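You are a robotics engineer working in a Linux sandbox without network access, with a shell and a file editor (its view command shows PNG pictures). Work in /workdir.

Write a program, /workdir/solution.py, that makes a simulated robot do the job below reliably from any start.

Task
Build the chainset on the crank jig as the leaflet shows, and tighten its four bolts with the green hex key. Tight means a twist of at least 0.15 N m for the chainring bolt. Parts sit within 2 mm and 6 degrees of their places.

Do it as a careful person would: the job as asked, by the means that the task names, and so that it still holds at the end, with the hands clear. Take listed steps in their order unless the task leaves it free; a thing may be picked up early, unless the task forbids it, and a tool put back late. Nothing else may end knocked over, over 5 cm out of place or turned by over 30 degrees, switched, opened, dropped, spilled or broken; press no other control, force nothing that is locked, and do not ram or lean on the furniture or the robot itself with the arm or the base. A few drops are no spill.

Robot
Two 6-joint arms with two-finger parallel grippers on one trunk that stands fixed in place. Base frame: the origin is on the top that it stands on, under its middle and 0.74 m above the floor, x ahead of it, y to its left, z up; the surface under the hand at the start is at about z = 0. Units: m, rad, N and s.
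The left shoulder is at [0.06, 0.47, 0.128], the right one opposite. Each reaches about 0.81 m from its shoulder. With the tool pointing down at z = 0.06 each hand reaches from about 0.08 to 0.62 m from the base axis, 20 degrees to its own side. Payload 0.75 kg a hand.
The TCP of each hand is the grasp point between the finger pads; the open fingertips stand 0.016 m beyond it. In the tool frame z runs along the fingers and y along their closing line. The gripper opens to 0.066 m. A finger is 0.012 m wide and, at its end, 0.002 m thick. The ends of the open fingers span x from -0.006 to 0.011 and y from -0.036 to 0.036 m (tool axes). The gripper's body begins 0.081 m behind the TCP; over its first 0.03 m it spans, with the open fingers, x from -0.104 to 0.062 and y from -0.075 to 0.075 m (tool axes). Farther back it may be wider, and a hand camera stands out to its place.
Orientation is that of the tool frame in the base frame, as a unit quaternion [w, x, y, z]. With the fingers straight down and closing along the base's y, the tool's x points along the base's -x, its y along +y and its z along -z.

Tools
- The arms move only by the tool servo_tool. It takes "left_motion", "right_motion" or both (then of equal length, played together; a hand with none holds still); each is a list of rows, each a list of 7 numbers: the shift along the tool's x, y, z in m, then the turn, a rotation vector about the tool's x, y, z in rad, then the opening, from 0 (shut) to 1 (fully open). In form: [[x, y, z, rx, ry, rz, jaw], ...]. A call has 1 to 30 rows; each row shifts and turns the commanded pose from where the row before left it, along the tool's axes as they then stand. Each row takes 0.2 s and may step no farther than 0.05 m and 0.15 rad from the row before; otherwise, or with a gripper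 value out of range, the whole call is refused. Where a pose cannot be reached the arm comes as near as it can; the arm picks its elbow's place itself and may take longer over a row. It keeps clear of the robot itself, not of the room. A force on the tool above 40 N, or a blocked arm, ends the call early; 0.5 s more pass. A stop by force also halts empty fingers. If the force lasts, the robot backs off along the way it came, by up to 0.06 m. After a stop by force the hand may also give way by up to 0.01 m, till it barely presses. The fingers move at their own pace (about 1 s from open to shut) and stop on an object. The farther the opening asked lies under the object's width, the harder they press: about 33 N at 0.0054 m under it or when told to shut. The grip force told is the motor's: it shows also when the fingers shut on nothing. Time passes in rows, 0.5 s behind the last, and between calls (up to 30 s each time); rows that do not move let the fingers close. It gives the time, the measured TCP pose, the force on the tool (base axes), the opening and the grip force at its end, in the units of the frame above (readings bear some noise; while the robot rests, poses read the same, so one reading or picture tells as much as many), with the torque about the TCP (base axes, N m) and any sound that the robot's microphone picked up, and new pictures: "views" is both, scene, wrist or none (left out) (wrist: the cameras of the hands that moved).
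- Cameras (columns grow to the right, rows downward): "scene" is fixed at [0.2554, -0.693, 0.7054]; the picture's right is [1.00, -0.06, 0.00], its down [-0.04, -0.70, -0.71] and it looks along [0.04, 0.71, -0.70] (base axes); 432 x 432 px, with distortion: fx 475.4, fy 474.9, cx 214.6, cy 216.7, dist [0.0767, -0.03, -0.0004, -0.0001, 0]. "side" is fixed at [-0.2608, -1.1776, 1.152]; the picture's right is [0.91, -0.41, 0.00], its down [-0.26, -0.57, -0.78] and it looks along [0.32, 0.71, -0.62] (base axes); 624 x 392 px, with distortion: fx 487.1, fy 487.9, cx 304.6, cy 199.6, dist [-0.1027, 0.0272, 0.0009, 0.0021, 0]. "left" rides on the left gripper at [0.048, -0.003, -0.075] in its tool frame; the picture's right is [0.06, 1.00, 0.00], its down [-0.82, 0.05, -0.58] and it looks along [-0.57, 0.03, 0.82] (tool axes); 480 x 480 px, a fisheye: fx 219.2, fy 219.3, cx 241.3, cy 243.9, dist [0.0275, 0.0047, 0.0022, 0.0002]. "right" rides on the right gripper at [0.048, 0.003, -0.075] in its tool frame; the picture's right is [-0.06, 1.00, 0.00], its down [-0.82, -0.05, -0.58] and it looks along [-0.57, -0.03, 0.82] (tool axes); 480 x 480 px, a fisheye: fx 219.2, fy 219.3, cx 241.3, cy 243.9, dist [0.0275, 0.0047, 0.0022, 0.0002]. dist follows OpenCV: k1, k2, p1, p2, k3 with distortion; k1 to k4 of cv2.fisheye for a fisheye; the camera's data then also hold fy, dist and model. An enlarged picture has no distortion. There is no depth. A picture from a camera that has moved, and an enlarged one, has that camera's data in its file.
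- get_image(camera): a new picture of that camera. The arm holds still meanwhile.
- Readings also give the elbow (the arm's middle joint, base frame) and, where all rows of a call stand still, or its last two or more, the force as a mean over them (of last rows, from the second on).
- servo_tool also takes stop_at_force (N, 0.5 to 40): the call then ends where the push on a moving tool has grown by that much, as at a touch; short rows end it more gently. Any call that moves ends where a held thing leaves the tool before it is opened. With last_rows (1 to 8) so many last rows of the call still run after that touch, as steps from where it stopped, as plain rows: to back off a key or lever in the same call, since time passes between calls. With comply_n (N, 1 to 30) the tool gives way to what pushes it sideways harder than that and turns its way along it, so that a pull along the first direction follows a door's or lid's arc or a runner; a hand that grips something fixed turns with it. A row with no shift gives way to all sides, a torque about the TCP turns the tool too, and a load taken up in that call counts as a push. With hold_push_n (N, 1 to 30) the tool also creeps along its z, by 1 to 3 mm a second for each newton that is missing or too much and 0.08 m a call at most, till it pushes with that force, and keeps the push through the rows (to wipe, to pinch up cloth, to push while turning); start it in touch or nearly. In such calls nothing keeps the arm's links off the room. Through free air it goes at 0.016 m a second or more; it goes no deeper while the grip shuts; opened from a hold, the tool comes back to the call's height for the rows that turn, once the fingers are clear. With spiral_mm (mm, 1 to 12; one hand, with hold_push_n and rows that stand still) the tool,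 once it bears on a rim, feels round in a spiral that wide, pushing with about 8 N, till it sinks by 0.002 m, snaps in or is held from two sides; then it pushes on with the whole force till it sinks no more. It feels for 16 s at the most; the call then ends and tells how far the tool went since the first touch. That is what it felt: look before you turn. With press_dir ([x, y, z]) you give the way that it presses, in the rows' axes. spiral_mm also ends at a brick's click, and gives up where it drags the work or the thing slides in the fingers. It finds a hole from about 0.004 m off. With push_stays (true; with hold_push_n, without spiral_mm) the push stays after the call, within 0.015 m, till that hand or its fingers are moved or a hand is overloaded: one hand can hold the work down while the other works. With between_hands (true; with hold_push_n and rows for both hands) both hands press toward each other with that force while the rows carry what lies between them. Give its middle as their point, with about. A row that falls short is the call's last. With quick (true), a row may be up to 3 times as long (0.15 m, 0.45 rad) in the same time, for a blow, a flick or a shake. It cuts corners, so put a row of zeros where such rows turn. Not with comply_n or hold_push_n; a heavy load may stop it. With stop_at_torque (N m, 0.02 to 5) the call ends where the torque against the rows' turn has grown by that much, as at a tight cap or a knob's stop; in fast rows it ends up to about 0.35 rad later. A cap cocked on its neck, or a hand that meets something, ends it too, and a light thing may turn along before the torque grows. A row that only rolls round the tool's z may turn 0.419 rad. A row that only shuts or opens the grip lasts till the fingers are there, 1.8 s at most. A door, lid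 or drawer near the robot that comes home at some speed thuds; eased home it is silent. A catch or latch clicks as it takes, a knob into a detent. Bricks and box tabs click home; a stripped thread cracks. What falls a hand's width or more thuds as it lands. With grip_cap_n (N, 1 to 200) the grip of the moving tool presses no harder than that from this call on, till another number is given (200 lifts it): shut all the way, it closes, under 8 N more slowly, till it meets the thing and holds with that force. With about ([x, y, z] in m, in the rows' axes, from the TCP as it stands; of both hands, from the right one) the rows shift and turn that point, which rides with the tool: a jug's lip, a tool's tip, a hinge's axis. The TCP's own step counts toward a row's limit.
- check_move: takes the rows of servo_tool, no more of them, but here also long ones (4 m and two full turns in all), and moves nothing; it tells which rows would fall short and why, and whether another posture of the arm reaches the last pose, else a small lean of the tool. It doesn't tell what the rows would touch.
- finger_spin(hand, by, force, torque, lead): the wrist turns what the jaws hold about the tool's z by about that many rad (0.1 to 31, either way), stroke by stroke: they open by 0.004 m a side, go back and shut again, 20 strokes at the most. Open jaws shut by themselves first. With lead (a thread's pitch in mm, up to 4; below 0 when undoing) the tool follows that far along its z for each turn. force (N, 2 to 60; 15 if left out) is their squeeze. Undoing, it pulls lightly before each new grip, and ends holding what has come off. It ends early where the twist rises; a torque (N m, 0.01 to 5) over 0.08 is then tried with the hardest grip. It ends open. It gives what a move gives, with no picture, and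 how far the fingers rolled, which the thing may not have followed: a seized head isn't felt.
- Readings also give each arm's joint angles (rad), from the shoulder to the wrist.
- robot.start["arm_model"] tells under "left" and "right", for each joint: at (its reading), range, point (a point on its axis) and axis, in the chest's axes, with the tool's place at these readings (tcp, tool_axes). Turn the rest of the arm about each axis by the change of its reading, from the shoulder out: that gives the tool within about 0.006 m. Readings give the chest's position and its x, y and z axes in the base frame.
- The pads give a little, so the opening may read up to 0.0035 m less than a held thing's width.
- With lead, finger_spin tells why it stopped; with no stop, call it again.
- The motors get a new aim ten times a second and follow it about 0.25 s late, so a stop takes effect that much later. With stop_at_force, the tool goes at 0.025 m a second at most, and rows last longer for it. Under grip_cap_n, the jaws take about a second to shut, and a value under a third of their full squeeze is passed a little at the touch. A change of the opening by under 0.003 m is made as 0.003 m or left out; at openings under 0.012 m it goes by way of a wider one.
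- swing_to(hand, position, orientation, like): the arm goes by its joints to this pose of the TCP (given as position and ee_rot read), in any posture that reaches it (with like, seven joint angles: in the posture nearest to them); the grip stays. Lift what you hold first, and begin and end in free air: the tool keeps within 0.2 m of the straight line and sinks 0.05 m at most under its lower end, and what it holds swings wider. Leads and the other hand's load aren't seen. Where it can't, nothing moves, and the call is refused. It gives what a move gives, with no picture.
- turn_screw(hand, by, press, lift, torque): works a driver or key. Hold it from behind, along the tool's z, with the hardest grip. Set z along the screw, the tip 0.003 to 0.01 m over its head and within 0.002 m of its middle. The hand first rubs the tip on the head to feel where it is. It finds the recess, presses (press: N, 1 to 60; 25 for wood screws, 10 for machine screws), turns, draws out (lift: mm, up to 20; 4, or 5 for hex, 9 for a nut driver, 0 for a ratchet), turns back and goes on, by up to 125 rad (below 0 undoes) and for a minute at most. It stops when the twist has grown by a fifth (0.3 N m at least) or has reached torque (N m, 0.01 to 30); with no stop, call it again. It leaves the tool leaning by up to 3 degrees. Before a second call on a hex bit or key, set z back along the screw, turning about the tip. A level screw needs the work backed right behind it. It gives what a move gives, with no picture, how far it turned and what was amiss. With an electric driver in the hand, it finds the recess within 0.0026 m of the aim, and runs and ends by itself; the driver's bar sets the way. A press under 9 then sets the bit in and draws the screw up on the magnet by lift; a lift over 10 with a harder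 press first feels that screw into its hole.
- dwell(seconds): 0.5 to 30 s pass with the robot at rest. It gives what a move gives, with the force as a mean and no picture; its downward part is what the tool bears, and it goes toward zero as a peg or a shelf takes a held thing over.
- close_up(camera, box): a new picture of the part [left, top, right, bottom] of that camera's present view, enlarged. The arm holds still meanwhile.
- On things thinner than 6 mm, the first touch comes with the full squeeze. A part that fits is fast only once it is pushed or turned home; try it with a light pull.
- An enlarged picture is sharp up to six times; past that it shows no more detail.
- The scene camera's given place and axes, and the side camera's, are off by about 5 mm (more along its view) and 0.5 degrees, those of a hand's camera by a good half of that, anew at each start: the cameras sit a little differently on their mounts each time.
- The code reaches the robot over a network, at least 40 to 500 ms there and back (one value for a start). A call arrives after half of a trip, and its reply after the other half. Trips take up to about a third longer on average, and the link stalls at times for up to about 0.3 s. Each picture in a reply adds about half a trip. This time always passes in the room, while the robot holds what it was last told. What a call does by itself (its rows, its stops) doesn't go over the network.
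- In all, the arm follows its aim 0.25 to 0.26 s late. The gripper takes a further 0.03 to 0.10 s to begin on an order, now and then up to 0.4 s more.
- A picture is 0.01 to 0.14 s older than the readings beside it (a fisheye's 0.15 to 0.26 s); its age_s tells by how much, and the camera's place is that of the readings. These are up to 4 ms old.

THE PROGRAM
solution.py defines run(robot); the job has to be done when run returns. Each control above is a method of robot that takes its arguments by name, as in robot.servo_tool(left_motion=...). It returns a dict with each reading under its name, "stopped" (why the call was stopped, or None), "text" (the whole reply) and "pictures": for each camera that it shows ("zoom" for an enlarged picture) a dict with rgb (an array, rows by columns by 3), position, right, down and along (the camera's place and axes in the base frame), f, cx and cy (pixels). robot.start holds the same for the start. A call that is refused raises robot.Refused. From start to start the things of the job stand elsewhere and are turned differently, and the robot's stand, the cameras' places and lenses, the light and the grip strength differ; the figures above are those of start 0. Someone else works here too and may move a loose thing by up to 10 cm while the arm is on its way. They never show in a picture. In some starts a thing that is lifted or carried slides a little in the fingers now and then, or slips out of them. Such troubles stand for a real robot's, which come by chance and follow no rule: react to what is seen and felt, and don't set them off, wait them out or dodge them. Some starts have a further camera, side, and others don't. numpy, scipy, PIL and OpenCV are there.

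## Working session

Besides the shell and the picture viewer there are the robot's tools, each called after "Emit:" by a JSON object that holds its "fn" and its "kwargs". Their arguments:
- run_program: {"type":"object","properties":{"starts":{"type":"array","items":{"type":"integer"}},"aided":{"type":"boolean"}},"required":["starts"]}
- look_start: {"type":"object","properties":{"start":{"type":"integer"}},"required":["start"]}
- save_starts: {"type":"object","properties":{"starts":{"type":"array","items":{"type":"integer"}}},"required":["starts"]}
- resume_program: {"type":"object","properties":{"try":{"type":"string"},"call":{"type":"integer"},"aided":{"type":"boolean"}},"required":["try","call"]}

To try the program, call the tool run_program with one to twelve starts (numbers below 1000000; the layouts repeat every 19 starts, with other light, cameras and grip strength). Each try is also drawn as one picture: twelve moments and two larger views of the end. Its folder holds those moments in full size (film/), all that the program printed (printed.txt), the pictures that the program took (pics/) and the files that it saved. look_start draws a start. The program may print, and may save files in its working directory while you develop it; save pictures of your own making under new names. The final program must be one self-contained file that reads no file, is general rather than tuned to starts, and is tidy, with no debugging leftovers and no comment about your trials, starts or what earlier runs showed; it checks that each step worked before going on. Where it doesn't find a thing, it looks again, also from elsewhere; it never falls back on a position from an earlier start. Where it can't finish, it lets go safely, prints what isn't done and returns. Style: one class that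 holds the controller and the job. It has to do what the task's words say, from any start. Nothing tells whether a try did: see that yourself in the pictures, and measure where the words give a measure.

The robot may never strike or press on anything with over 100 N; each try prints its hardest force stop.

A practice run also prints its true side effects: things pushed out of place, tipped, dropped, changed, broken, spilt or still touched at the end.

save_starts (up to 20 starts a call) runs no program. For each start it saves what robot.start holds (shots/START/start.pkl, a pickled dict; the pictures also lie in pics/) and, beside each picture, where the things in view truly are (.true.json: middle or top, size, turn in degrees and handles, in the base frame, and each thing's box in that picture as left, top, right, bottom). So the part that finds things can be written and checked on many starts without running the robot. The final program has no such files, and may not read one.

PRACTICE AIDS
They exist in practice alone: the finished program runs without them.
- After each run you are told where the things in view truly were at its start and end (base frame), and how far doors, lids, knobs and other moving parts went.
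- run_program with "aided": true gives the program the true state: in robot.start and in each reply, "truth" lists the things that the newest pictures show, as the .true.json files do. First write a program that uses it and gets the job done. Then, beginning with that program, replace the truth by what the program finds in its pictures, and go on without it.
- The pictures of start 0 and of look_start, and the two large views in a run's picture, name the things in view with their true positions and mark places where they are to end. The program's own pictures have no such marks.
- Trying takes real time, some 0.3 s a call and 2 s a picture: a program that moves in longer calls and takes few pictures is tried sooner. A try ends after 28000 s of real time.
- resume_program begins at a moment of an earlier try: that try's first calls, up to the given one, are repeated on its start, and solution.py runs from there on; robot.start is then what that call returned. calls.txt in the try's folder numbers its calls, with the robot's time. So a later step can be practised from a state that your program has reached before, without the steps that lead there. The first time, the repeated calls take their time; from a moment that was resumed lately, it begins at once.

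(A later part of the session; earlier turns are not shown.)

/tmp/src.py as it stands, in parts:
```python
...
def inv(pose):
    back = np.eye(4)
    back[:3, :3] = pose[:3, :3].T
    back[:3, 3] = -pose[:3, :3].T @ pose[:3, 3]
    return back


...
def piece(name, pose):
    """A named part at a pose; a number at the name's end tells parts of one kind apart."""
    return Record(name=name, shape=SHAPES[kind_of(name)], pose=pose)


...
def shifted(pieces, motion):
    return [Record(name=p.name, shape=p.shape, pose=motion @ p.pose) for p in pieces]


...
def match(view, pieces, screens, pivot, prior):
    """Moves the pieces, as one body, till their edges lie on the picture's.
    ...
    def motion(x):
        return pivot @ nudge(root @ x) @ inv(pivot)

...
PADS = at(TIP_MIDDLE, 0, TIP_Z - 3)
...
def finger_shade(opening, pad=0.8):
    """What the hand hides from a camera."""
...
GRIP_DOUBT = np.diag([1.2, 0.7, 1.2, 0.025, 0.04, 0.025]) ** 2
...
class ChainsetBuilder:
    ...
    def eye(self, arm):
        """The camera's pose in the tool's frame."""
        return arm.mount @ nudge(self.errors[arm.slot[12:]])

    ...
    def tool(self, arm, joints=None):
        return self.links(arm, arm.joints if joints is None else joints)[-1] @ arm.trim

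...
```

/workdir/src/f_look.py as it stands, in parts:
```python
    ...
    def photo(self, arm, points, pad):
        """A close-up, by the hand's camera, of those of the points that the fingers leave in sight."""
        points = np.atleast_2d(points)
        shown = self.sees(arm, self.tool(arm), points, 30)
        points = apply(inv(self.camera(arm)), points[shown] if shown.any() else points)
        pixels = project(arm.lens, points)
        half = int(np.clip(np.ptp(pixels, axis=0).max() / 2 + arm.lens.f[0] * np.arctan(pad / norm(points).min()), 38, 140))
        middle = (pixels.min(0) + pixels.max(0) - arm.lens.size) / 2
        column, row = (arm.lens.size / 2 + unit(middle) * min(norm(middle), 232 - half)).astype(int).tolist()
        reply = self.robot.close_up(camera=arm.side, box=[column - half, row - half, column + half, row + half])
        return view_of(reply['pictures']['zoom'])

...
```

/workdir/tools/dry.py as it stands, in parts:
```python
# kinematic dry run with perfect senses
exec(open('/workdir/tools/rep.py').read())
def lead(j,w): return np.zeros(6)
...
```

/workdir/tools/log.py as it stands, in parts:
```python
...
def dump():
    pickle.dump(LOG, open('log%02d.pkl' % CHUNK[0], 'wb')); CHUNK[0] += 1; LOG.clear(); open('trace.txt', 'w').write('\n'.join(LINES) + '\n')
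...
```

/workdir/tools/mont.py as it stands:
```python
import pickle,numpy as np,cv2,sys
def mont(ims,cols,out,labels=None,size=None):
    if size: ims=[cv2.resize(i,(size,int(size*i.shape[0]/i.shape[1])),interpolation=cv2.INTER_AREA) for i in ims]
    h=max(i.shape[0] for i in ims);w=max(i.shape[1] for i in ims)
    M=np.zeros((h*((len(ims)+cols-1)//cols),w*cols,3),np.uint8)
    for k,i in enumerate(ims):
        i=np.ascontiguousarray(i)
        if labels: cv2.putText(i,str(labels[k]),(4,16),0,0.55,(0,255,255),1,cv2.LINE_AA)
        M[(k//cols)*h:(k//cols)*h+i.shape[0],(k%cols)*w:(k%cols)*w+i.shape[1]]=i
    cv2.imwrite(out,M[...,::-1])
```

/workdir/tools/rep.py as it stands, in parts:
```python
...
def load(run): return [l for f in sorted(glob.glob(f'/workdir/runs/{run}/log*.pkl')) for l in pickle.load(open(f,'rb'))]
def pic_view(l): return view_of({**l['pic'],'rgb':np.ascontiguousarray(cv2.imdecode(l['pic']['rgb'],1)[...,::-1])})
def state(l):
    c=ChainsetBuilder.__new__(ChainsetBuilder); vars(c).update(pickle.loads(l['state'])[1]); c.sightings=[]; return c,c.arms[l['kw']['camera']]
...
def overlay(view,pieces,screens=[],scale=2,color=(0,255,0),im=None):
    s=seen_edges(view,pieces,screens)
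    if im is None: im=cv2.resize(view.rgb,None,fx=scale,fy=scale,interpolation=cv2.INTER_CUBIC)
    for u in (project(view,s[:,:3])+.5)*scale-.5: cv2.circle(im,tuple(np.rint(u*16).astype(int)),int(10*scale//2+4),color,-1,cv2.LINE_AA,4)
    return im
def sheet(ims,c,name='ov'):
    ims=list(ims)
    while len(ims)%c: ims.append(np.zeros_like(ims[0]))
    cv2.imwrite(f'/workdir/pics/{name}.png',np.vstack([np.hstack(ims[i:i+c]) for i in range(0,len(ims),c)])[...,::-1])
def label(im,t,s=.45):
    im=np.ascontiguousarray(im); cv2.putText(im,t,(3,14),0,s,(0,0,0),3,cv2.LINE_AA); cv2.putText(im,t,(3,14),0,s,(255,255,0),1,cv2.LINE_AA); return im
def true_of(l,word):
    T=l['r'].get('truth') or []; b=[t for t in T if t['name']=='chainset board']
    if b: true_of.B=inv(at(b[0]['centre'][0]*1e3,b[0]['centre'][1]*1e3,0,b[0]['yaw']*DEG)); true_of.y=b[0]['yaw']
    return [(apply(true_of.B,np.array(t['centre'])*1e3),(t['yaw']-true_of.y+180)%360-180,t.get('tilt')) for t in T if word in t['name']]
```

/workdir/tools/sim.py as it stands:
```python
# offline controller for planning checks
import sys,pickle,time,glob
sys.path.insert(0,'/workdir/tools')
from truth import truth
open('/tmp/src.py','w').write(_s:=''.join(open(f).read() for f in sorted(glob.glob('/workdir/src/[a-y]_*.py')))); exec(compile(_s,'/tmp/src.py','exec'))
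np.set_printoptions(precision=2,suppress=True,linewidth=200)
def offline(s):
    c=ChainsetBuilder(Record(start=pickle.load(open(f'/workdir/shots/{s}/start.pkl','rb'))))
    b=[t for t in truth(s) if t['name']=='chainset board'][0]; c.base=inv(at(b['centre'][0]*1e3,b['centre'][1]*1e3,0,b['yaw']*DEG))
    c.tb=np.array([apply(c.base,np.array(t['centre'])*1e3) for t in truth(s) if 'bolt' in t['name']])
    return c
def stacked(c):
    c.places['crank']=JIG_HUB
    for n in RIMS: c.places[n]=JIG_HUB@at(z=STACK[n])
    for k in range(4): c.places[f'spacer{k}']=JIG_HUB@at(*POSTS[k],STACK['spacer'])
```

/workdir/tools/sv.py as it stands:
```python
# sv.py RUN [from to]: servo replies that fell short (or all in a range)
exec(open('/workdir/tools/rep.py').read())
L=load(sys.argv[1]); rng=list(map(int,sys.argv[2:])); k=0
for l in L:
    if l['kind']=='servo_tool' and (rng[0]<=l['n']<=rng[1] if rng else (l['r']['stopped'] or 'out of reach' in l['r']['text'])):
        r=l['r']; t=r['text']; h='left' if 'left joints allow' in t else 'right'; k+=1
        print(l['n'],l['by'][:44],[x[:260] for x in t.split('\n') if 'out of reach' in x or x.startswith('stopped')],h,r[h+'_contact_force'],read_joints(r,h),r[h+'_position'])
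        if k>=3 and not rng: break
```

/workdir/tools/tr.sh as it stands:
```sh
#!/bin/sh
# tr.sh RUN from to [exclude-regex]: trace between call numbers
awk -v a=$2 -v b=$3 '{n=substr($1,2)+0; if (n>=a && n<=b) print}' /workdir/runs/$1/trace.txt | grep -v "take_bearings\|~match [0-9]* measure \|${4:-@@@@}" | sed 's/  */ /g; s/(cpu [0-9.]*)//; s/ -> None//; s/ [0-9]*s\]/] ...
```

View /workdir/pics/ov.png

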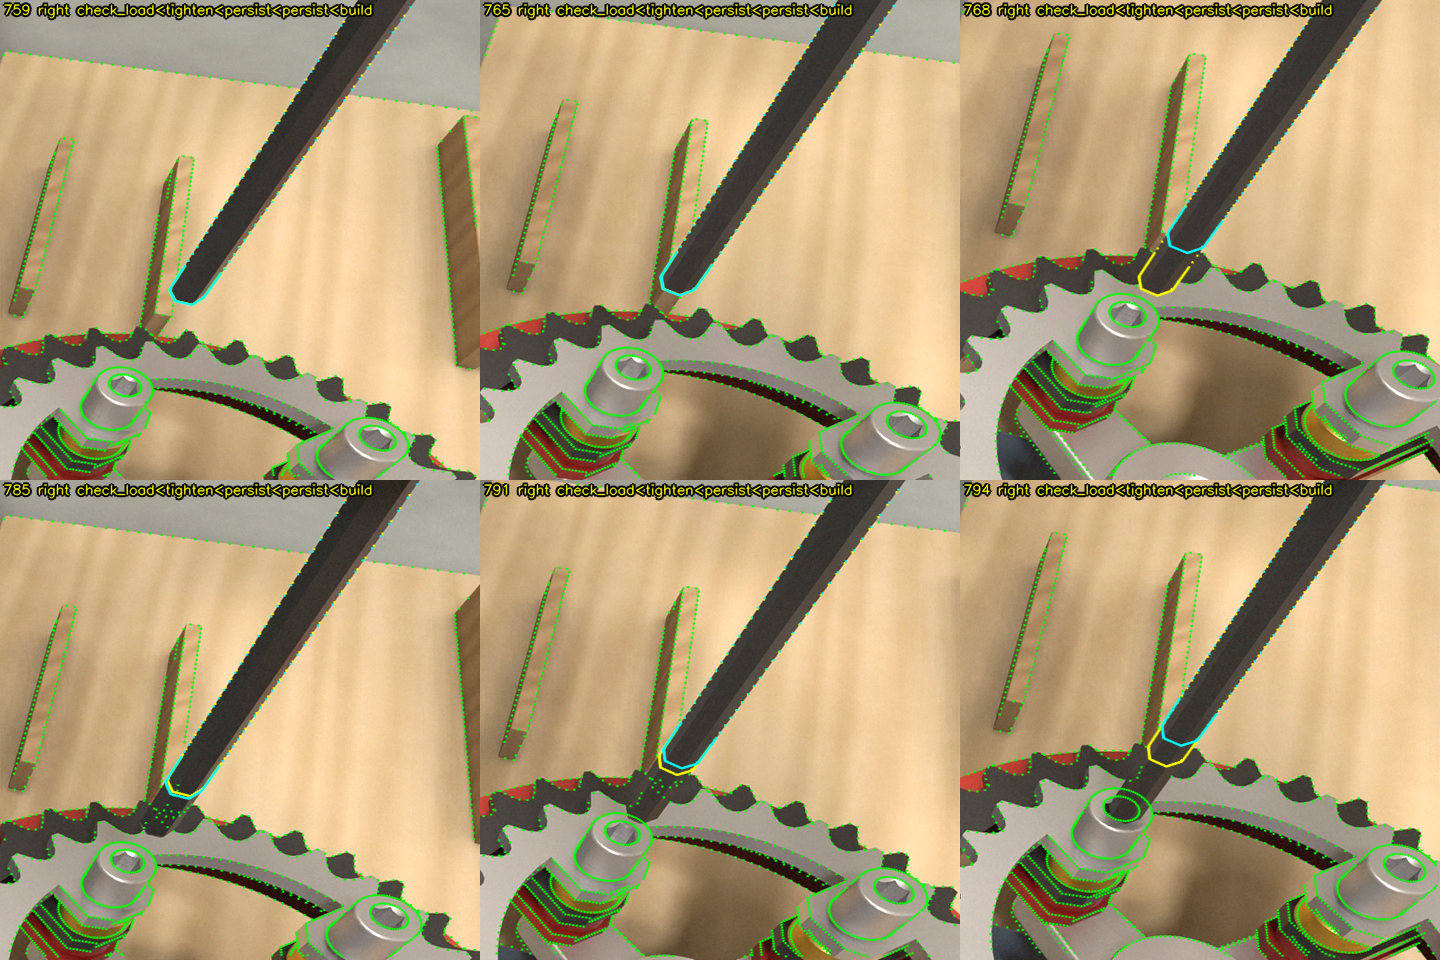

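```bash
cd /workdir && export OMP_NUM_THREADS=1; grep "CHECKPOINT" runs/029_start22/trace.txt | tail -7; grep -h "grip left key" runs/02[569]*/trace.txt | sed 's/  */ /g' | head -0; for d in runs/02[569]*/; do echo $d $(grep "grip left key" $d/trace.txt | head -1 | sed 's/.*key//; s/  */ /g' | cut -d' ' -f1-5) '|' $(awk '/grip left key/{f=1} f&&/grip right key/' $d/trace.txt | sed 's/.*key \[ */ /' | awk '{printf "%.0f ", $3}' | cut -c1-130); done
```

```text
[228 387s] CHECKPOINT 12 fitting small
[254 428s] CHECKPOINT 13 starting bolt0
[341 604s] CHECKPOINT 14 starting bolt2
[449 814s] CHECKPOINT 15 starting bolt3
[534 992s] CHECKPOINT 16 starting bolt1
[624 1179s] CHECKPOINT 17 tightening bolt0
[2247 3608s] CHECKPOINT 18 tightening bolt2
runs/025_start12/ [ -0.95 1.67 98.13 | 100 97 96 96 96 96 97 97 97 91 89 95 96 96 95 96 96 95 95 95 94 94 96 95 95 95 94 94 94 96 95 94 94 94 94 96 95 95 94 95 95 94 94
runs/025_start16/ |
runs/025_start17/ [ -1.15 0.4 99.31 | 100 98 98 98 98 100 91 95 96 95 98 97 97 97 97 96 96 96 96 96 95 95 95 95 95 93 93 93 93 90 88 87 91 92 92 92 92 88 88 89 89 89 14
runs/025_start5/ [ -1.67 -0.34 99.62 | 97 97 97 97 97 97 102 103 103 103 104 103 102 102 102 102 102 102 102 102 102 102 102 102 102 102 102 102 102 101 101 101 101 101
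runs/025_start7/ [ -0.46 0.43 99.12 | 100 99 98 99 19 19 97 96 95 95 96 95 85 95 95 94 96 94 94 94 94 94 94 93 94 93 93 93 93 94 93 93 93 93 93 92 92 92 92 92 91 91 93
runs/025_start8/ [ -0.72 -0.28 98.99 | 96 96 96 96 96 96 96 96 96 95 95 95 94 95 93 92 92 92 92 19 19 96 96 96 96 96 96 96 96 96 96 20 20 21 22 22
runs/026_start0/ [ -0.41 -0.18 98.58 | 97 95 96 96 96 97 97 97 96 97 100 101 101 101 101 103 102 101 100 100 100 100 24 23 23 23 23 23
runs/026_start1/ [ -0.7 0.14 98.3 | 96 88 94 95 95 95 94 92 93 100 100 101 100 100 100 100 101 100 100 100 102 101 101 93 92 94 93 94 96 97 98 97 101 100 100 100 100
runs/026_start10/ |
runs/026_start11/ [ 2.2 -0.34 99.21 | 104 100 99 99 99 98 98 98 90 92 96 97 97 97 97 97 98 97 97 97 97 97 97 97 97 100 98 100 100 100 15 15 15 15
runs/026_start13/ [ 0.33 0.32 98.77 | 98 90 96 97 97 97 96 97 97 96 97 96 96 96 96 97 97 97 97 97 97 97 97 96 96 96 19 20 20 20
runs/026_start14/ |
runs/026_start16/ [ -0.46 -0.26 100.37 | 100 99 99 98 99 100 99 98 98 98 99 99 99 99 98 98 98 98 98 98 98 98 100 99 99 99 99 16 16 16 16
runs/026_start2/ [ -1.57 -0.28 100.44 | 103 104 103 103 104 104 104 104 108 16 16 101 101 101 101 101 101 100 100 100 100 99 99 99 99 99 99 98 98 98 98 98 98 98 103 104 1
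runs/026_start3/ |
runs/026_start4/ |
runs/026_start6/ [ 0.52 0.19 98.73 | 100 100 101 101 100 104 104 105 105 104 104 104 104 104 104 104 104 104 104 103 103 103 103 103 103 106 104 104 104 104 28 28 28 2
runs/026_start9/ [ 0.4 -0.23 99.71 | 99 90 95 96 94 94 93 89 97 97 97 97 99 91 93 94 94 94 91 88 96 97 97 97 97 97 97 97 97 96 96 96 96 96 97 97 96 96 97 97 97 96 96 9
runs/029_start10/ |
runs/029_start14/ |
runs/029_start15/ [ 1.22 -0.08 99.85 | 99 99 99 99 98 98 98 99 99 100 100 101 101 101 101 101 101 101 101 100 100 104 105 105 105 105 105 111 112 112 112 112 113 113 112
runs/029_start18/ [ -0.79 0.4 99.27 | 97 97 97 97 97 97 97 97 97 97 95 95 95 95 90 89 95 95 95 95 95 96 96 96 96 96 97 97 96 97 96 15 15 15 15
runs/029_start19/ [ -1.34 0.4 99.43 | 102 99 99 99 99 106 104 103 103 103 103 103 103 103 103 103 104 103 103 103 106 104 103 103 103 103 106 104 103 99 101 100 100 106
runs/029_start22/ [ 0.35 -0.37 101.11 | 101 94 99 100 100 96 97 87 87 91 98 106 107 107 107 109 105 103 104 104 109 105 108 108 107 109 107 109 108 108 110 107 109 107 10
runs/029_start25/ [ -0.23 0.5 98.91 | 101 100 99 99 99 100 100 100 100 100 99 99 99 99 99 102 102 102 96 96 96 95 102 101 106 106 106 28 28 28 28
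runs/029_start27/ [ -0.67 -0.4 100.32 | 100 100 99 99 99 99 100 100 99 99 100 100 99 99 99 99 99 99 99 99 99 99 99 99 99 99 99 98 98 98 98 97 98 98 98 97 97 97 15 15 15 1
runs/029_start28/ [ 0.13 0.03 99.17 | 100 98 98 98 98 98 99 99 98 98 98 98 98 98 98 98 98 99 98 98 98 88 86 83 97 96 96 95 36 36 104 105 105 104 104 36 37 37 37
runs/029_start3/ [ 2.21 0.35 100.78 | 100 100 100 100 100 97 93 98 99 99 99 99 100 100 100 100 100 99 99 99 99 98 99 99 99 99 100 99 99 99 99 99 99 99 99 99 11 11 11 11
runs/029_start33/ [ 0.56 0.37 98.22 | 101 98 97 97 97 99 97 97 97 97 97 96 99 97 97 96 97 97 97 97 97 97 97 97 96 96 96 96 96 95 95 95 95 96 96 95 95 95 95 98 97 96 96
runs/029_start4/ [ 0.1 0.09 100.14 | 103 101 100 100 100 100 99 99 99 99 99 99 100 100 89 91 91 89 88 79 80 80 79 77 76 76 76 77 77 76 76 77 78 84 84 83 84
```

View /workdir/runs/029_start22/film.png

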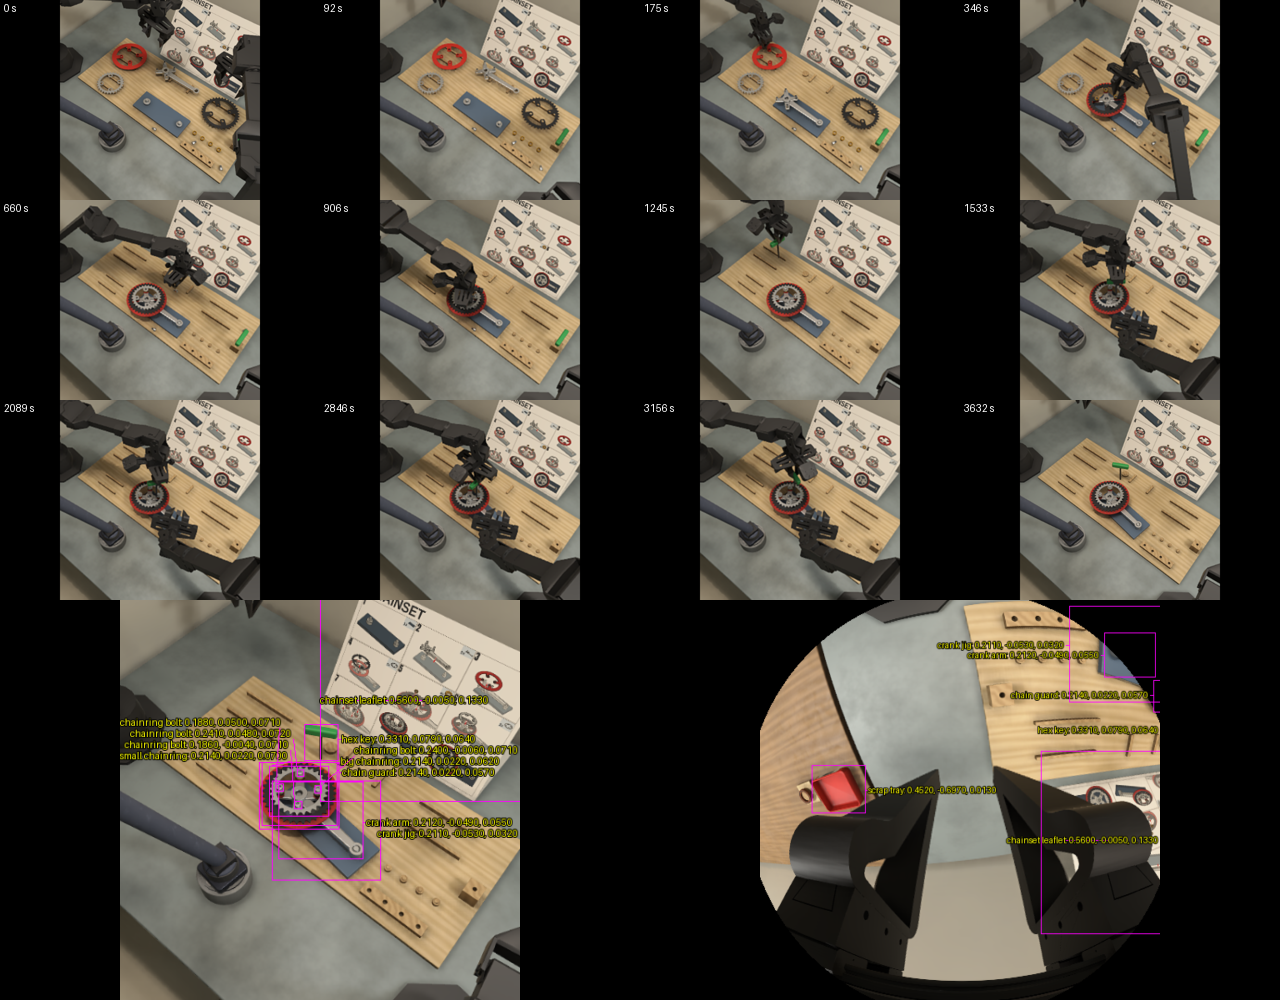

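```bash
cd /workdir && export OMP_NUM_THREADS=1; tools/tr.sh 029_start22 648 860 "~match\| measure \|twist\|travel\|stand_by\|check_load.*t0.0> ->" | cut -c1-130 | head -100; cat > tools/board.py <<'EOF'
exec(open('/workdir/tools/rep.py').read())
L=load(sys.argv[1]); last=None
for l in L:
    if l['kind']=='close_up':
        for t in l['r'].get('truth') or []:
            if t['name']==(sys.argv[2] if len(sys.argv)>2 else 'crank jig'):
                s=(round(t['centre'][0]*1e3),round(t['centre'][1]*1e3),t['yaw'])
                if last is None or np.abs(np.subtract(s,last)*(1,1,1.5)).max()>1.4: print(l['n'],s,l['by'][6:50],end=' | '); last=s
print()
EOF
python3 tools/board.py 029_start22
```

```text
[649] sink left 2 [-1.19 -0.22 1.17] F (-1.70 0.40 2.70)
[650] jaw left 0 -> 14.80 F 32.60
[651] jaw right 36 -> 35.90 F 0.00
[655] grip left key [ 0.35 -0.37 101.11 -127.5 -126.91 -0.3 ]
[655] >tighten bolt0
[658] check_height right bolt0 -> (0.91 0.24) 
[661] grip right key [ 1.98 -0.62 100.82 -126.7 -126.2 0.72]
[664] grip right key [ 0.67 0.51 93.54 -126.72 -127.57 0.8 ]
[667] grip right key [ 1.54 -0.68 99.41 -126.38 -127.18 0.6 ]
[670] grip right key [ 0.88 -0.62 99.99 -126.94 -127.28 -0.02]
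[670] >thread left <-8.1 -48.1 81.1 y-126 t0.2> 2 0.60
[673] settle left True 3 [-0.08 -0.23 3.14]
[675] sink left 2 [0.84 0.69 3.44] F (-1.20 1.90 6.80)
[678] grip right key [ 1.71 -0.49 100.11 -126.46 -127.13 0.94]
[678] check_load left <-8.1 -48.1 81.1 y-126 t0.2> True -> <-6.8 -48.8 76.6 y-126 t1.1> 
[678] =thread True
[679] sink left 1 [ 1.05 -0.28 2.38] F (-1.30 3.50 2.60)
[707] =tighten False
[707] >tighten bolt0
[709] check_height right bolt0 -> (0.01 0.91) 
[712] grip right key [ 2.44 -0.91 96.31 -125.9 -126.72 1.12]
[715] grip right key [ 0.58 -1.23 97.46 -125.88 -127.6 -0.25]
[718] grip right key [ -1.3 -1.07 86.67 126.91 126.3 2.05]
[721] grip right key [ 0. -0.81 86.73 126.9 127.41 1.19]
[721] >thread left <-8.1 -48.1 80.2 y-126 t0.8> 2 0.60
[726] settle left False 5 [ 1.59 1.12 12.4 ]
[727] sink left 1 [ 1.31 1.26 16.77] F (-3.70 7.30 19.70)
[730] grip right key [ 4.04 0.67 90.79 -123.24 -126.45 5.63]
[730] check_load left <-8.1 -48.1 80.2 y-126 t0.8> True -> <-2.3 -51.6 84.0 y-127 t5.6> 
[731] =thread False
[731] =tighten False
[731] >tighten bolt0
[736] check_height right bolt0 -> (0.01 -0.00) 
[739] grip right key [ 16.77 7.65 98.03 -126.65 -126.28 14. ]
[742] grip right key [ -0.12 3.45 105.68 123.15 127.5 -2.75]
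[745] grip right key [ -0.42 2.55 106.53 124.32 128.46 -0.31]
[748] grip right key [ -0.89 2.44 106.78 124.64 128.29 0.04]
[748] >thread left <-8.1 -48.1 80.2 y-127 t1.1> 2 0.60
[753] settle left False 5 [1.29 0.11 6.88]
[755] sink left 2 [ 1.31 -0.58 0.58] F (1.60 -5.40 -0.50)
[758] grip right key [ -0.82 2.32 106.67 124.63 128.58 -0.04]
[758] check_load left <-8.1 -48.1 80.2 y-127 t1.1> True -> <-8.5 -47.1 77.0 y-127 t0.9> 
[758] =thread True
[759] sink left 1 [ 0.35 0.36 -2.66] F (0.20 1.10 1.20)
[787] =tighten False
[787] >tighten bolt0
[789] check_height right bolt0 -> (0.01 -0.00) 
[792] grip right key [ 1.64 1.95 108.51 124.23 128.69 -3.94]
[795] grip right key [ 0.14 2.22 104.72 123.69 127.73 -2.41]
[798] grip right key [ -4.57 1.28 102.52 123.18 126.58 3.67]
[801] grip right key [ -1.78 1.18 104.2 124.29 128.98 0.83]
[801] >thread left <-8.1 -48.1 80.2 y-128 t1.0> 2 0.60
[806] settle left False 5 [ 0.28 -0.89 2.73]
[807] sink left 1 [ 0.46 -0.29 -0.69] F (0.60 0.10 1.90)
[810] grip right key [ -1.03 1.01 104.03 -124.61 -129.64 0.26]
[810] check_load left <-8.1 -48.1 80.2 y-128 t1.0> True -> <-7.4 -47.5 74.9 y-128 t0.3> 
[810] =thread True
[811] sink left 1 [ 1.28 1.21 -1.75] F (-0.90 2.00 0.30)
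[839] =tighten False
[839] >tighten bolt0
[841] check_height right bolt0 -> (0.01 -0.00) 
[844] grip right key [ 2.18 1.55 108.53 123.96 129.89 -4.64]
[847] grip right key [ 0.19 1.77 104.83 123.34 128.44 -2.39]
[850] grip right key [ -3.16 0.8 108.08 122.82 128.37 2.72]
[853] grip right key [ -2.21 1.15 107.78 123.82 129.28 1.25]
[853] >thread left <-8.1 -48.1 80.2 y-128 t1.3> 2 0.60
[855] settle left True 2 [0.09 0.18 2.88]
[857] sink left 2 [0.54 1.39 0. ] F (-0.40 -0.40 -2.40)
4 (208, -51, -83.0) get_ready<build<body<run<<module> | 115 (206, -52, -83.0) check_load<take<advance<persist<persist | 704 (206, -51, -84.0) bolt_height<draw_key<tighten<persist<persist | 736 (211, -52, -91.0) look_at<check_height<tighten<persist<persist | 738 (211, -52, -92.0) check_load<tighten<persist<persist<build | 
```

```bash
cd /workdir && export OMP_NUM_THREADS=1; cat > /tmp/k1.py <<'EOF'
exec(open('/workdir/tools/rep.py').read())
import os
for d in sorted(glob.glob('/workdir/runs/02[569]*')):
    run=os.path.basename(d); L=load(run); out=[]; prev=None
    for l in L:
        if l['kind']!='close_up': continue
        T=true_of(l,'key')
        if 'check_load' in l['by'] and 'tighten' in l['by'] and 'hand_over' not in l['by'] and 'fetch' not in l['by']:
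            if l['kw']['camera']=='left': prev=l
            elif T: out.append(dict(run=run,l=l,own=prev,true=T[0],tb=[m['m'] for m in L if m['kind']=='match' and m['n']==l['n'] and 'take_bearings' in m['by']][0]))
    if not out: continue
    pickle.dump(out,open(f'/tmp/key_{run}.pkl','wb'))
    s=''
    for o in out:
        c,_=state(o['l']); left=c.arms['left']; s+='%s%.0f '%('*' if 'thread' in o['l']['by'] else '',c.tool(left)[2,3]-(o['true'][0][2]-51.5))
    print(run,s[:260])
EOF
python3 /tmp/k1.py; ls runs/029_start22/film
```

```text
025_start12 97 97 97 97 *97 *97 96 97 97 97 *96 96 97 96 96 *96 *97 95 95 95 95 *95 95 96 95 95 *95 *95 *95 96 96 95 95 *95 *95 95 95 95 95 *95 94 95 95 95 *95 *94 
025_start17 98 98 98 98 *98 98 98 98 98 *98 98 98 98 98 *98 96 96 96 97 *96 95 96 95 95 *96 94 93 93 93 *93 *93 *93 93 93 93 93 *93 *90 90 91 90 90 98 97 97 97 *97 97 96 96 97 *96 
025_start5 97 97 97 97 *98 *98 104 104 104 105 *105 104 103 103 103 *103 *103 *102 *102 *102 *103 102 103 102 103 *102 103 102 102 102 *102 *102 *102 *103 
025_start7 98 98 99 99 95 94 95 96 *96 93 93 96 95 *95 94 94 95 94 *95 *94 *94 *94 93 94 94 94 *93 93 94 93 94 *93 93 93 93 93 *93 *92 *93 *93 93 92 92 92 *93 92 92 92 92 *92 *92 *92 *92 *92 *92 
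025_start8 97 96 97 97 *96 *96 *96 *95 96 96 95 95 *95 *95 *93 93 93 92 92 97 96 97 97 *96 96 96 97 97 *97 
026_start0 98 97 98 98 *97 97 97 97 97 *97 102 102 101 102 *101 101 101 101 101 *101 *102 *101 
026_start1 96 96 96 96 *96 *96 *96 96 96 101 101 *101 *101 *101 101 100 102 100 *101 *101 101 100 100 100 *100 101 100 100 100 *101 *100 *100 100 99 100 100 *100 99 99 99 99 *99 *100 99 99 99 99 *98 98 98 98 99 *98 *98 *98 98 98 98 98 *98 *98 *97 97 98 97 97 *97 
026_start11 99 99 98 98 *99 99 98 98 99 *98 98 98 97 98 *97 97 98 98 98 *97 97 98 97 98 *97 98 99 102 102 *101 
026_start13 97 97 97 97 *97 97 97 97 96 *97 96 96 97 96 *97 96 97 97 96 *96 97 97 96 97 *96 *97 
026_start16 99 99 100 100 *99 99 99 99 99 *99 100 99 99 100 *100 *99 98 99 98 98 *98 *99 99 100 99 99 *99 
026_start2 104 104 104 104 *104 105 105 104 110 101 101 101 101 *101 *100 100 100 101 101 *100 *100 99 100 99 99 *100 *99 99 99 100 99 *99 105 105 105 106 *105 105 105 105 105 *105 *105 
026_start6 102 102 103 102 *103 102 106 106 105 *105 105 106 105 105 *104 105 105 105 104 *105 104 104 104 104 *104 105 104 104 104 *105 
026_start9 98 98 98 98 *98 *98 *97 98 97 98 97 *97 98 98 98 97 *97 *97 *97 97 97 97 97 *98 97 97 98 97 *97 97 97 96 97 *96 97 97 96 97 *96 97 96 97 96 *96 
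029_start15 99 99 99 99 *98 *99 99 99 101 101 *101 101 101 101 101 *101 100 101 100 101 *101 105 106 106 105 *105 105 112 112 112 *112 113 113 112 112 *112 
029_start18 98 98 98 98 *98 97 97 97 98 *97 96 97 96 97 *96 *96 97 96 96 97 *96 97 98 96 97 *96 96 97 97 98 *96 
029_start19 98 99 99 99 *99 103 104 104 104 *103 104 104 104 104 *104 104 104 104 104 *103 103 103 103 103 *103 *103 103 103 102 103 *103 *103 *102 103 103 103 103 *103 *103 *103 103 102 103 103 *103 *103 *103 102 102 103 103 *104 *102 102 102 102 102 *103 *103 *103 107 1
029_start22 101 100 100 101 *100 100 100 100 101 *100 100 101 101 100 *101 100 100 102 101 *100 101 100 101 101 *101 102 101 102 101 *101 102 103 102 101 *103 102 102 103 103 *105 *103 104 103 105 104 *105 104 104 105 104 *104 105 104 105 106 *105 105 105 105 105 *105 105
029_start25 100 100 100 100 *100 99 99 100 100 *100 100 100 99 100 *100 102 103 102 103 *103 *102 *102 101 102 107 107 *107 
029_start27 99 99 99 99 *99 *100 99 100 100 100 *100 100 100 100 100 *100 100 100 100 99 *99 *99 100 100 99 99 *99 98 99 99 98 *99 99 98 98 99 *99 *99 
029_start28 98 98 98 98 *98 *98 98 98 97 98 *97 97 98 97 98 *98 *98 98 98 97 98 *98 *98 *97 96 96 96 96 105 105 105 105 *105 
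029_start3 100 101 100 100 *100 100 100 100 100 *100 100 99 100 100 *100 100 100 99 99 *100 *99 99 99 100 100 *99 100 100 99 100 *99 99 100 99 99 *99 
029_start33 97 97 97 98 *97 98 97 97 97 *98 *98 *97 97 97 97 98 *97 97 97 97 97 *97 97 96 96 97 *97 96 96 95 96 *96 *96 96 96 96 96 *96 *96 96 97 97 97 *96 
029_start4 100 100 99 99 *100 100 100 100 99 *100 *100 100 100 100 99 *100 100 99 100 100 *97 97 97 97 97 98 98 98 97 103 105 106 103 110 110 110 111 
00_0s.png
01_92s.png
02_175s.png
03_346s.png
04_660s.png
05_906s.png
06_1245s.png
07_1533s.png
08_2089s.png
09_2846s.png
10_3156s.png
11_3632s.png
```

```bash
cd /workdir && export OMP_NUM_THREADS=1; cat > /tmp/k2.py <<'EOF'
exec(open('/workdir/tools/rep.py').read())
ims=[]
for run in sys.argv[1:]:
    K=pickle.load(open(f'/tmp/key_{run}.pkl','rb'))[:32]; grip=None; rows=[]
    for i,o in enumerate(K):
        c,arm=state(o['own']); v=pic_view(o['own']); grip=arm.grip if grip is None else grip
        back=inv(c.eye(arm)); screens=shifted([finger_shade(arm.opening+2.5)],back)
        m=match(v,[piece('key',back@grip)],screens,back@PADS,0.5*GRIP_DOUBT+0.6*np.diag([4,1,4,.04,.1,.04])**2)
        grip=inv(back)@m.motion@back@grip
        c2,_=state(o['l']); tz=c2.tool(c2.arms['left'])[2,3]-(o['true'][0][2]-51.5)
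        rows.append((grip[0,3],grip[1,3],grip[2,3],tz,m.score))
        if i in (0,31): ims.append(label(overlay(v,[piece('key',back@grip)],screens,1),'%s %d'%(run,i)))
    R=np.array(rows); print(run)
    for k,f in zip(range(5),('%5.1f','%5.1f','%5.0f','%5.0f','%5.2f')): print(''.join(f%x for x in R[:,k]))
sheet(ims,3)
EOF
python3 /tmp/k2.py 029_start15 026_start1 029_start22
```

```text
029_start15
  0.7  8.3  4.1  2.2  0.3  1.0 -1.8  0.3  2.1 -1.1 -0.9  2.6  5.9  7.2  6.3  5.5  7.1  8.1  8.8 12.2  3.0  0.3  1.7  3.9  5.3  8.4  6.5  9.1  9.5 10.5  9.5  4.4
  2.6  2.1 -0.6 -0.7 -1.5 -0.7  1.2  0.6 -0.2 -0.7 -0.3  1.0  2.6  2.6  2.0  1.0  2.7  3.2  3.1  3.3  0.5 -1.7  0.7 -0.0  1.0 -0.2  0.7  2.8  2.9  2.8  4.1  2.6
  100  100  101  100   99  100   99   99  103  101  101  101  102  101  101  101  102  102  101  102  100  107  106  107  108  108  107  115  114  114  115  113
   99   99   99   99   98   99   99   99  101  101  101  101  101  101  101  101  100  101  100  101  101  105  106  106  105  105  105  112  112  112  112  113
 0.63 0.62 0.62 0.63 0.67 0.68 0.65 0.68 0.71 0.71 0.68 0.72 0.66 0.67 0.69 0.68 0.64 0.64 0.66 0.67 0.66 0.62 0.67 0.62 0.63 0.59 0.68 0.67 0.68 0.67 0.65 0.60
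026_start1
 -0.6 -0.1  1.1  1.5  1.3  1.0 -0.8  5.7  1.5  2.9  2.1  2.6  2.8  1.1  6.5  9.5  1.7  0.8  1.7 -0.2 -0.8 -1.3  3.5  6.4  2.0  3.1 -1.3  3.5  3.4  0.6 -5.4 -2.5
  0.7  0.7 -0.4 -0.8 -0.9 -0.7 -0.3  4.7  1.9 -2.3  0.1 -1.8 -3.0 -0.8  4.9  3.0 -0.2  0.6 -1.1 -0.9  2.4  2.2  0.3  0.6 -1.0  4.3  2.0  1.2  0.3 -0.7  0.8  0.7
   97   96   97   97   97   97   97   98   96  102  103  102  102  102  103  103  102  102  102  102  101  101  102  103  102  102  102  102  102  102   99  102
   96   96   96   96   96   96   96   96   96  101  101  101  101  101  101  100  102  100  101  101  101  100  100  100  100  101  100  100  100  101  100  100
 0.61 0.60 0.64 0.63 0.66 0.71 0.71 0.58 0.57 0.69 0.67 0.67 0.68 0.68 0.52 0.56 0.69 0.64 0.67 0.64 0.61 0.56 0.62 0.61 0.60 0.53 0.54 0.62 0.60 0.62 0.60 0.65
029_start22
 -0.7  1.0 -0.5 -0.5 -0.7 -1.2 -0.3  1.8 -2.0 -2.0  4.1  1.0  1.4  0.9  1.4 -1.6  1.8  1.4  1.5 -2.6 -3.8 -2.9  2.8  0.2 -3.2 -3.6 -0.9 -0.4 -0.2 -2.3 -4.3 -2.4
  0.9  0.6 -0.0 -0.5  0.3  0.7  0.2 -0.1  0.6  1.5  5.9  2.5  1.0  0.7  0.9  1.5  2.0  0.9  1.3  0.2  1.1  1.1  0.6  0.4 -0.4  1.0  0.4 -0.3  0.4  0.9  0.8  0.7
  101  101  101  101  101  101  100  102  100  100  101  102  102  102  102  102  101  102  102  101  101  101  103  102  101  101  101  102  102  100  101  101
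  101  100  100  101  100  100  100  100  101  100  100  101  101  100  101  100  100  102  101  100  101  100  101  101  101  102  101  102  101  101  102  103
 0.65 0.64 0.59 0.57 0.63 0.70 0.68 0.69 0.65 0.62 0.17 0.68 0.63 0.65 0.63 0.66 0.63 0.62 0.59 0.58 0.69 0.65 0.55 0.62 0.61 0.71 0.66 0.59 0.65 0.60 0.67 0.67
```

View /workdir/pics/ov.png

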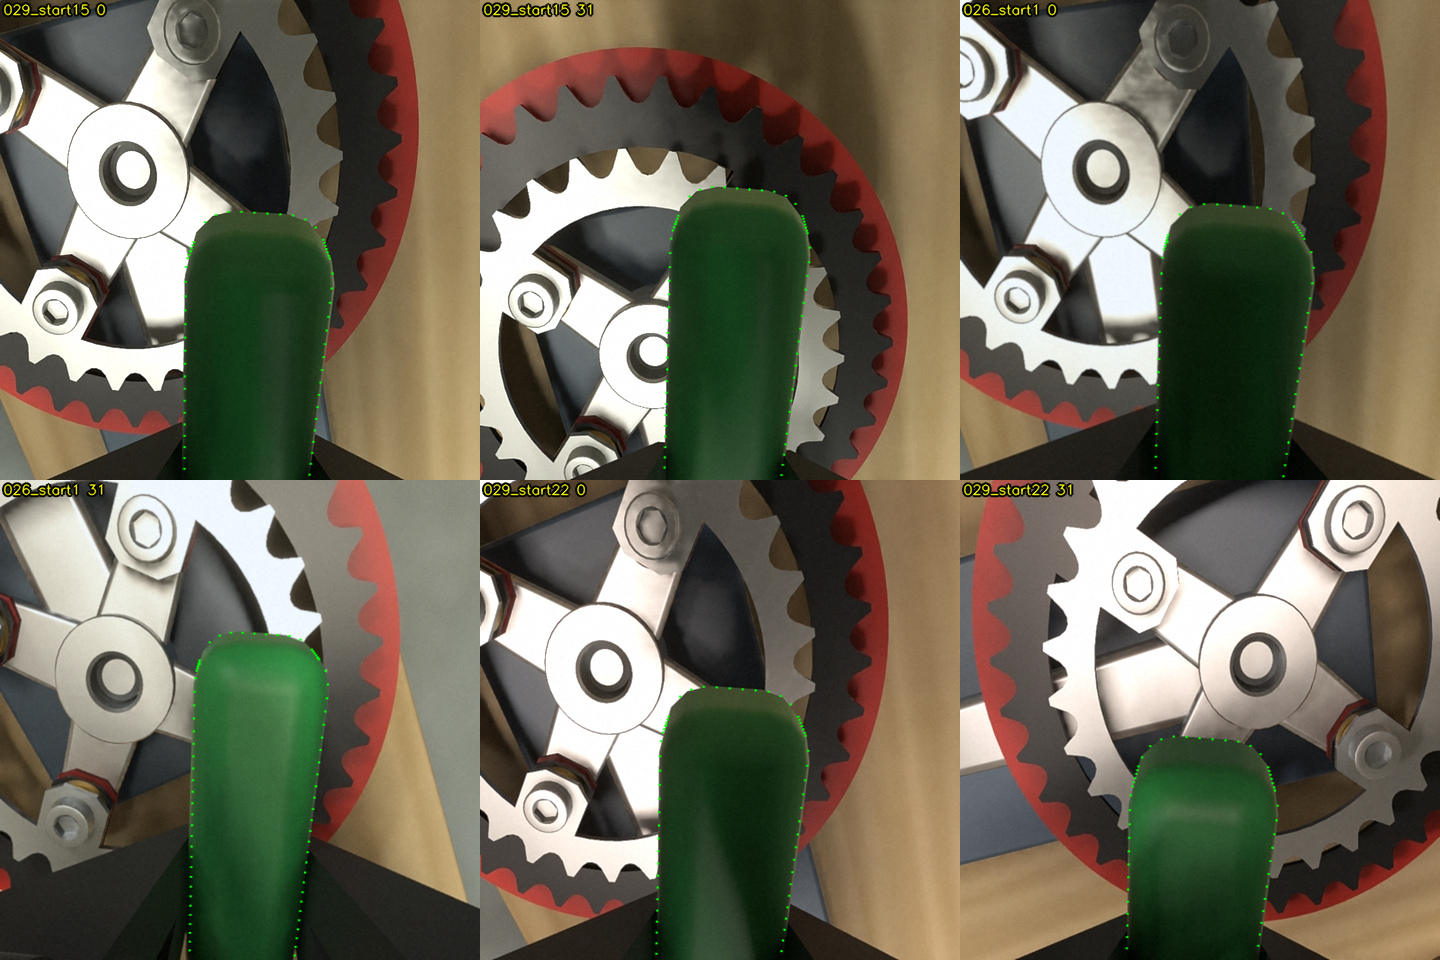

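```bash
cd /workdir && export OMP_NUM_THREADS=1; tools/tr.sh 029_start14 474 489 "~match" | cut -c1-150; python3 tools/sv.py 029_start14 474 489 | cut -c1-330; echo; tools/tr.sh 029_start33 484 510 "~match\|measure" | cut -c1-150; python3 tools/sv.py 029_start33 484 510 | cut -c1-330 | head -3
```

```text
[475] travel left <-376.2 39.8 219.3 y-92 t179.9> 
[476] MISHAP the right arm did not finish a move in travel
[476] >recover
[479] >start_bolt bolt3
[479] plan bolt3 ((<-8.1 -101.9 69.0 y0 t0.0> 0) ..36) 4 
[479] plan bolt3 ((<-8.1 -101.9 69.0 y0 t0.0> 0) ..864) -> pick(right bolt3 cost 7.54 w18 gap5.0 tool<381.8 -204.2 16.8 y-20 t150.0>) 
[479] >take bolt3 pick(right bolt3 cost 7.54 w18 gap5.0 tool<381.8 -204.2 16.8 y-20 t150.0>)
[480] MISHAP the right arm did not finish a move in travel
[480] >recover
[483] >start_bolt bolt3
[483] plan bolt3 ((<-8.1 -101.9 69.0 y0 t0.0> 0) ..36) 4 
[483] plan bolt3 ((<-8.1 -101.9 69.0 y0 t0.0> 0) ..864) -> pick(right bolt3 cost 8.54 w18 gap5.0 tool<381.8 -204.2 16.8 y-20 t150.0>) 
[483] >take bolt3 pick(right bolt3 cost 8.54 w18 gap5.0 tool<381.8 -204.2 16.8 y-20 t150.0>)
[484] MISHAP the right arm did not finish a move in travel
[484] >recover
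[487] >start_bolt bolt3
[487] plan bolt3 ((<-8.1 -101.9 69.0 y0 t0.0> 0) ..36) 4 
[487] plan bolt3 ((<-8.1 -101.9 69.0 y0 t0.0> 0) ..864) -> pick(right bolt3 cost 9.54 w18 gap5.0 tool<381.8 -204.2 16.8 y-20 t150.0>) 
[487] >take bolt3 pick(right bolt3 cost 9.54 w18 gap5.0 tool<381.8 -204.2 16.8 y-20 t150.0>)
[488] MISHAP the right arm did not finish a move in travel
[488] CHECKPOINT 16 starting bolt1
[489] travel right <412.4 -21.0 239.8 y-92 t179.9> 
474 play<steer<steer<travel<park<take [] left [4.0, -1.1, 0.1] [-0.25 -0.1   1.71 -0.    1.47 -0.3 ] [0.3907, 0.3842, 0.221]
475 play<steer<steer<travel<park<take [] left [3.7, -1.8, 0.9] [-0.25 -0.1   1.71 -0.    1.47 -0.3 ] [0.3907, 0.3843, 0.221]
476 play<steer<steer<travel<take<advance ["right hand out of reach, approached as far as the arm can: row 20 (row 20: the arm would meet the robot's body; short by 0.009 m and 0.0 rad)"] right [0.5, -0.7, 1.7] [ 0.94 -0.28  2.42 -0.07  1.5  -0.17] [0.1491, -0.373, 0.0951]
477 play<recover<persist<persist<build<body [] left [4.0, -1.0, 0.4] [-0.25 -0.1   1.71 -0.    1.47 -0.3 ] [0.3907, 0.3843, 0.2211]
478 play<recover<persist<persist<build<body [] right [-0.1, 0.6, 2.0] [ 0.94 -0.28  2.42 -0.07  1.5  -0.17] [0.1491, -0.373, 0.095]
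479 play<steer<steer<back_off<recover<persist [] right [0.2, 0.2, -2.5] [ 0.94 -0.33  2.38 -0.07  1.59 -0.17] [0.1478, -0.3717, 0.1184]
480 play<steer<steer<travel<take<advance ["right hand out of reach, approached as far as the arm can: row 3 (row 3: the arm would meet the robot's body; short by 0.019 m and 0.0 rad)"] right [-0.1, 1.1, 2.6] [ 0.95 -0.28  2.43 -0.07  1.49 -0.15] [0.1487, -0.3704, 0.0941]
481 play<recover<persist<persist<build<body [] left [4.3, -1.4, 0.7] [-0.25 -0.1   1.71 -0.    1.47 -0.3 ] [0.3907, 0.3843, 0.221]
482 play<recover<persist<persist<build<body [] right [-0.1, 0.4, 1.5] [ 0.95 -0.28  2.43 -0.07  1.49 -0.15] [0.1487, -0.3704, 0.094]
483 play<steer<steer<back_off<recover<persist [] right [0.4, 1.1, -2.5] [ 0.95 -0.32  2.38 -0.07  1.58 -0.16] [0.1486, -0.3693, 0.1163]
484 play<steer<steer<travel<take<advance ["right hand out of reach, approached as far as the arm can: row 4 (row 4: the arm would meet the robot's body; short by 0.014 m and 0.0 rad)"] right [-0.3, 0.3, 2.5] [ 0.94 -0.21  2.46 -0.08  1.39 -0.13] [0.1518, -0.3709, 0.0714]
485 play<recover<persist<persist<build<body [] left [3.9, -1.1, 0.8] [-0.25 -0.1   1.71 -0.    1.47 -0.3 ] [0.3907, 0.3843, 0.221]
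486 play<recover<persist<persist<build<body [] right [0.3, 1.5, 2.0] [ 0.94 -0.21  2.46 -0.08  1.39 -0.13] [0.1518, -0.3709, 0.0711]
487 play<steer<steer<back_off<recover<persist [] right [1.3, -0.2, -2.4] [ 0.95 -0.27  2.42 -0.07  1.49 -0.14] [0.15, -0.3705, 0.0945]
488 play<steer<steer<travel<take<advance ["right hand out of reach, approached as far as the arm can: row 2 (row 2: the arm would meet the robot's body; short by 0.01 m and 0.017 rad)"] right [-1.0, 1.2, 2.0] [ 0.95 -0.26  2.44 -0.07  1.45 -0.14] [0.1503, -0.37, 0.0852]
489 play<steer<steer<travel<park<stand_clear [] right [-2.8, -1.4, -2.9] [ 0.21 -0.24  1.79  0.06  1.59  0.31] [0.3381, -0.3994, 0.2403]

[485] travel left <-375.0 40.1 219.4 y-92 t179.9> 
[486] MISHAP the right arm did not finish a move in travel
[486] >recover
[489] >start_bolt bolt3
[489] plan bolt3 ((<-8.1 -101.9 69.0 y0 t0.0> 0) ..36) 4 
[489] plan bolt3 ((<-8.1 -101.9 69.0 y0 t0.0> 0) ..972) -> pick(right bolt3 cost 6.99 w18 gap5.0 tool<381.5 -203.9 16.8 y-21 t150.0>) 
[489] >take bolt3 pick(right bolt3 cost 6.99 w18 gap5.0 tool<381.5 -203.9 16.8 y-21 t150.0>)
[490] travel right <381.5 -203.9 58.8 y-21 t150.0> 
[491] identify right pic491 bolt3 [ 389.81 -209.18 6.5 ] 7.50 -> (<394.6 -198.4 7.0 y-112 t89.7> 0.55) 
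[493] identify right pic493 bolt3 [ 390.5 -208.63 7.07] 1.75 -> (<394.9 -198.2 7.0 y-112 t89.8> 0.54) 
[495] settle right True 1 [-2.63 2.12 3.28]
[496] sink right 1 [ 0.3 -0.09 -0.25] F (-1.90 -1.60 0.40)
[497] jaw right 0 -> 17.30 F 26.00
[499] grip right bolt3 [ 3.04 -9.12 12.75 -72.41 -64.58 -64.98]
[499] check_load right <395.1 -199.4 30.7 y-113 t90.4> -> <394.9 -199.1 30.7 y-113 t90.4> 
[499] =start_bolt False
[499] >start_bolt bolt3
[499] >lay_down right ((<-148.4 22.9 18.5 y40 t90.0> 0.23) ..936)
[499] >approach right ((<-148.4 22.9 18.5 y40 t90.0> 0.23) ..936) (0 1 2.50) 14
[500] travel right <140.3 57.5 45.5 y-50 t173.8> 
[501] grip right bolt3 [ 3. -9.09 12.8 -72.69 -64.19 -64.52]
[501] check_load right <148.4 62.1 18.5 y-140 t90.0> -> <151.0 61.7 31.8 y-140 t90.0> 
[501] =approach place(0.30 <148.4 62.1 18.5 y-140 t90.0> drop 0)
[503] sink right 1 [1.86 0.11 0.58] F (0.50 0.30 1.50)
[503] >let_go right
[504] jaw right 33.30 -> 33.30 F 0.00
[506] jaw right 46 -> 46.20 F 0.00
[507] identify right pic507 bolt3 [142.02 55.09 19.38] 12.50 -> (<150.6 62.3 18.3 y-143 t88.8> 0.49) 
[507] =start_bolt False
[507] >start_bolt bolt3
[507] plan bolt3 ((<-8.1 -101.9 69.0 y0 t0.0> 0) ..36) 4 -> pick(right bolt3 cost 0.16 w13 gap5.0 tool<134.7 50.0 29.1 y37 t165.0>) 
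[507] >take bolt3 pick(right bolt3 cost 0.16 w13 gap5.0 tool<134.7 50.0 29.1 y37 t165.0>)
[508] travel right <134.7 50.0 71.1 y37 t165.0> 
[509] identify right pic509 bolt3 [141.91 55.58 18.53] 7.50 -> (<150.6 62.0 18.6 y-143 t89.3> 0.47) 
484 play<steer<steer<travel<park<take [] left [4.0, -0.9, 0.8] [-0.24 -0.09  1.71 -0.03  1.47 -0.29] [0.3911, 0.3835, 0.221]
485 play<steer<steer<travel<park<take [] left [3.4, -1.3, 2.3] [-0.24 -0.09  1.71 -0.03  1.47 -0.29] [0.3911, 0.3836, 0.221]
486 play<steer<steer<travel<take<advance ["right hand out of reach, approached as far as the arm can: row 20 (row 20: the arm would meet the robot's body; short by 0.009 m and 0.0 rad)"] right [0.4, -0.2, 1.3] [ 0.94 -0.27  2.42 -0.09  1.5  -0.17] [0.1528, -0.3729, 0.0949]
```

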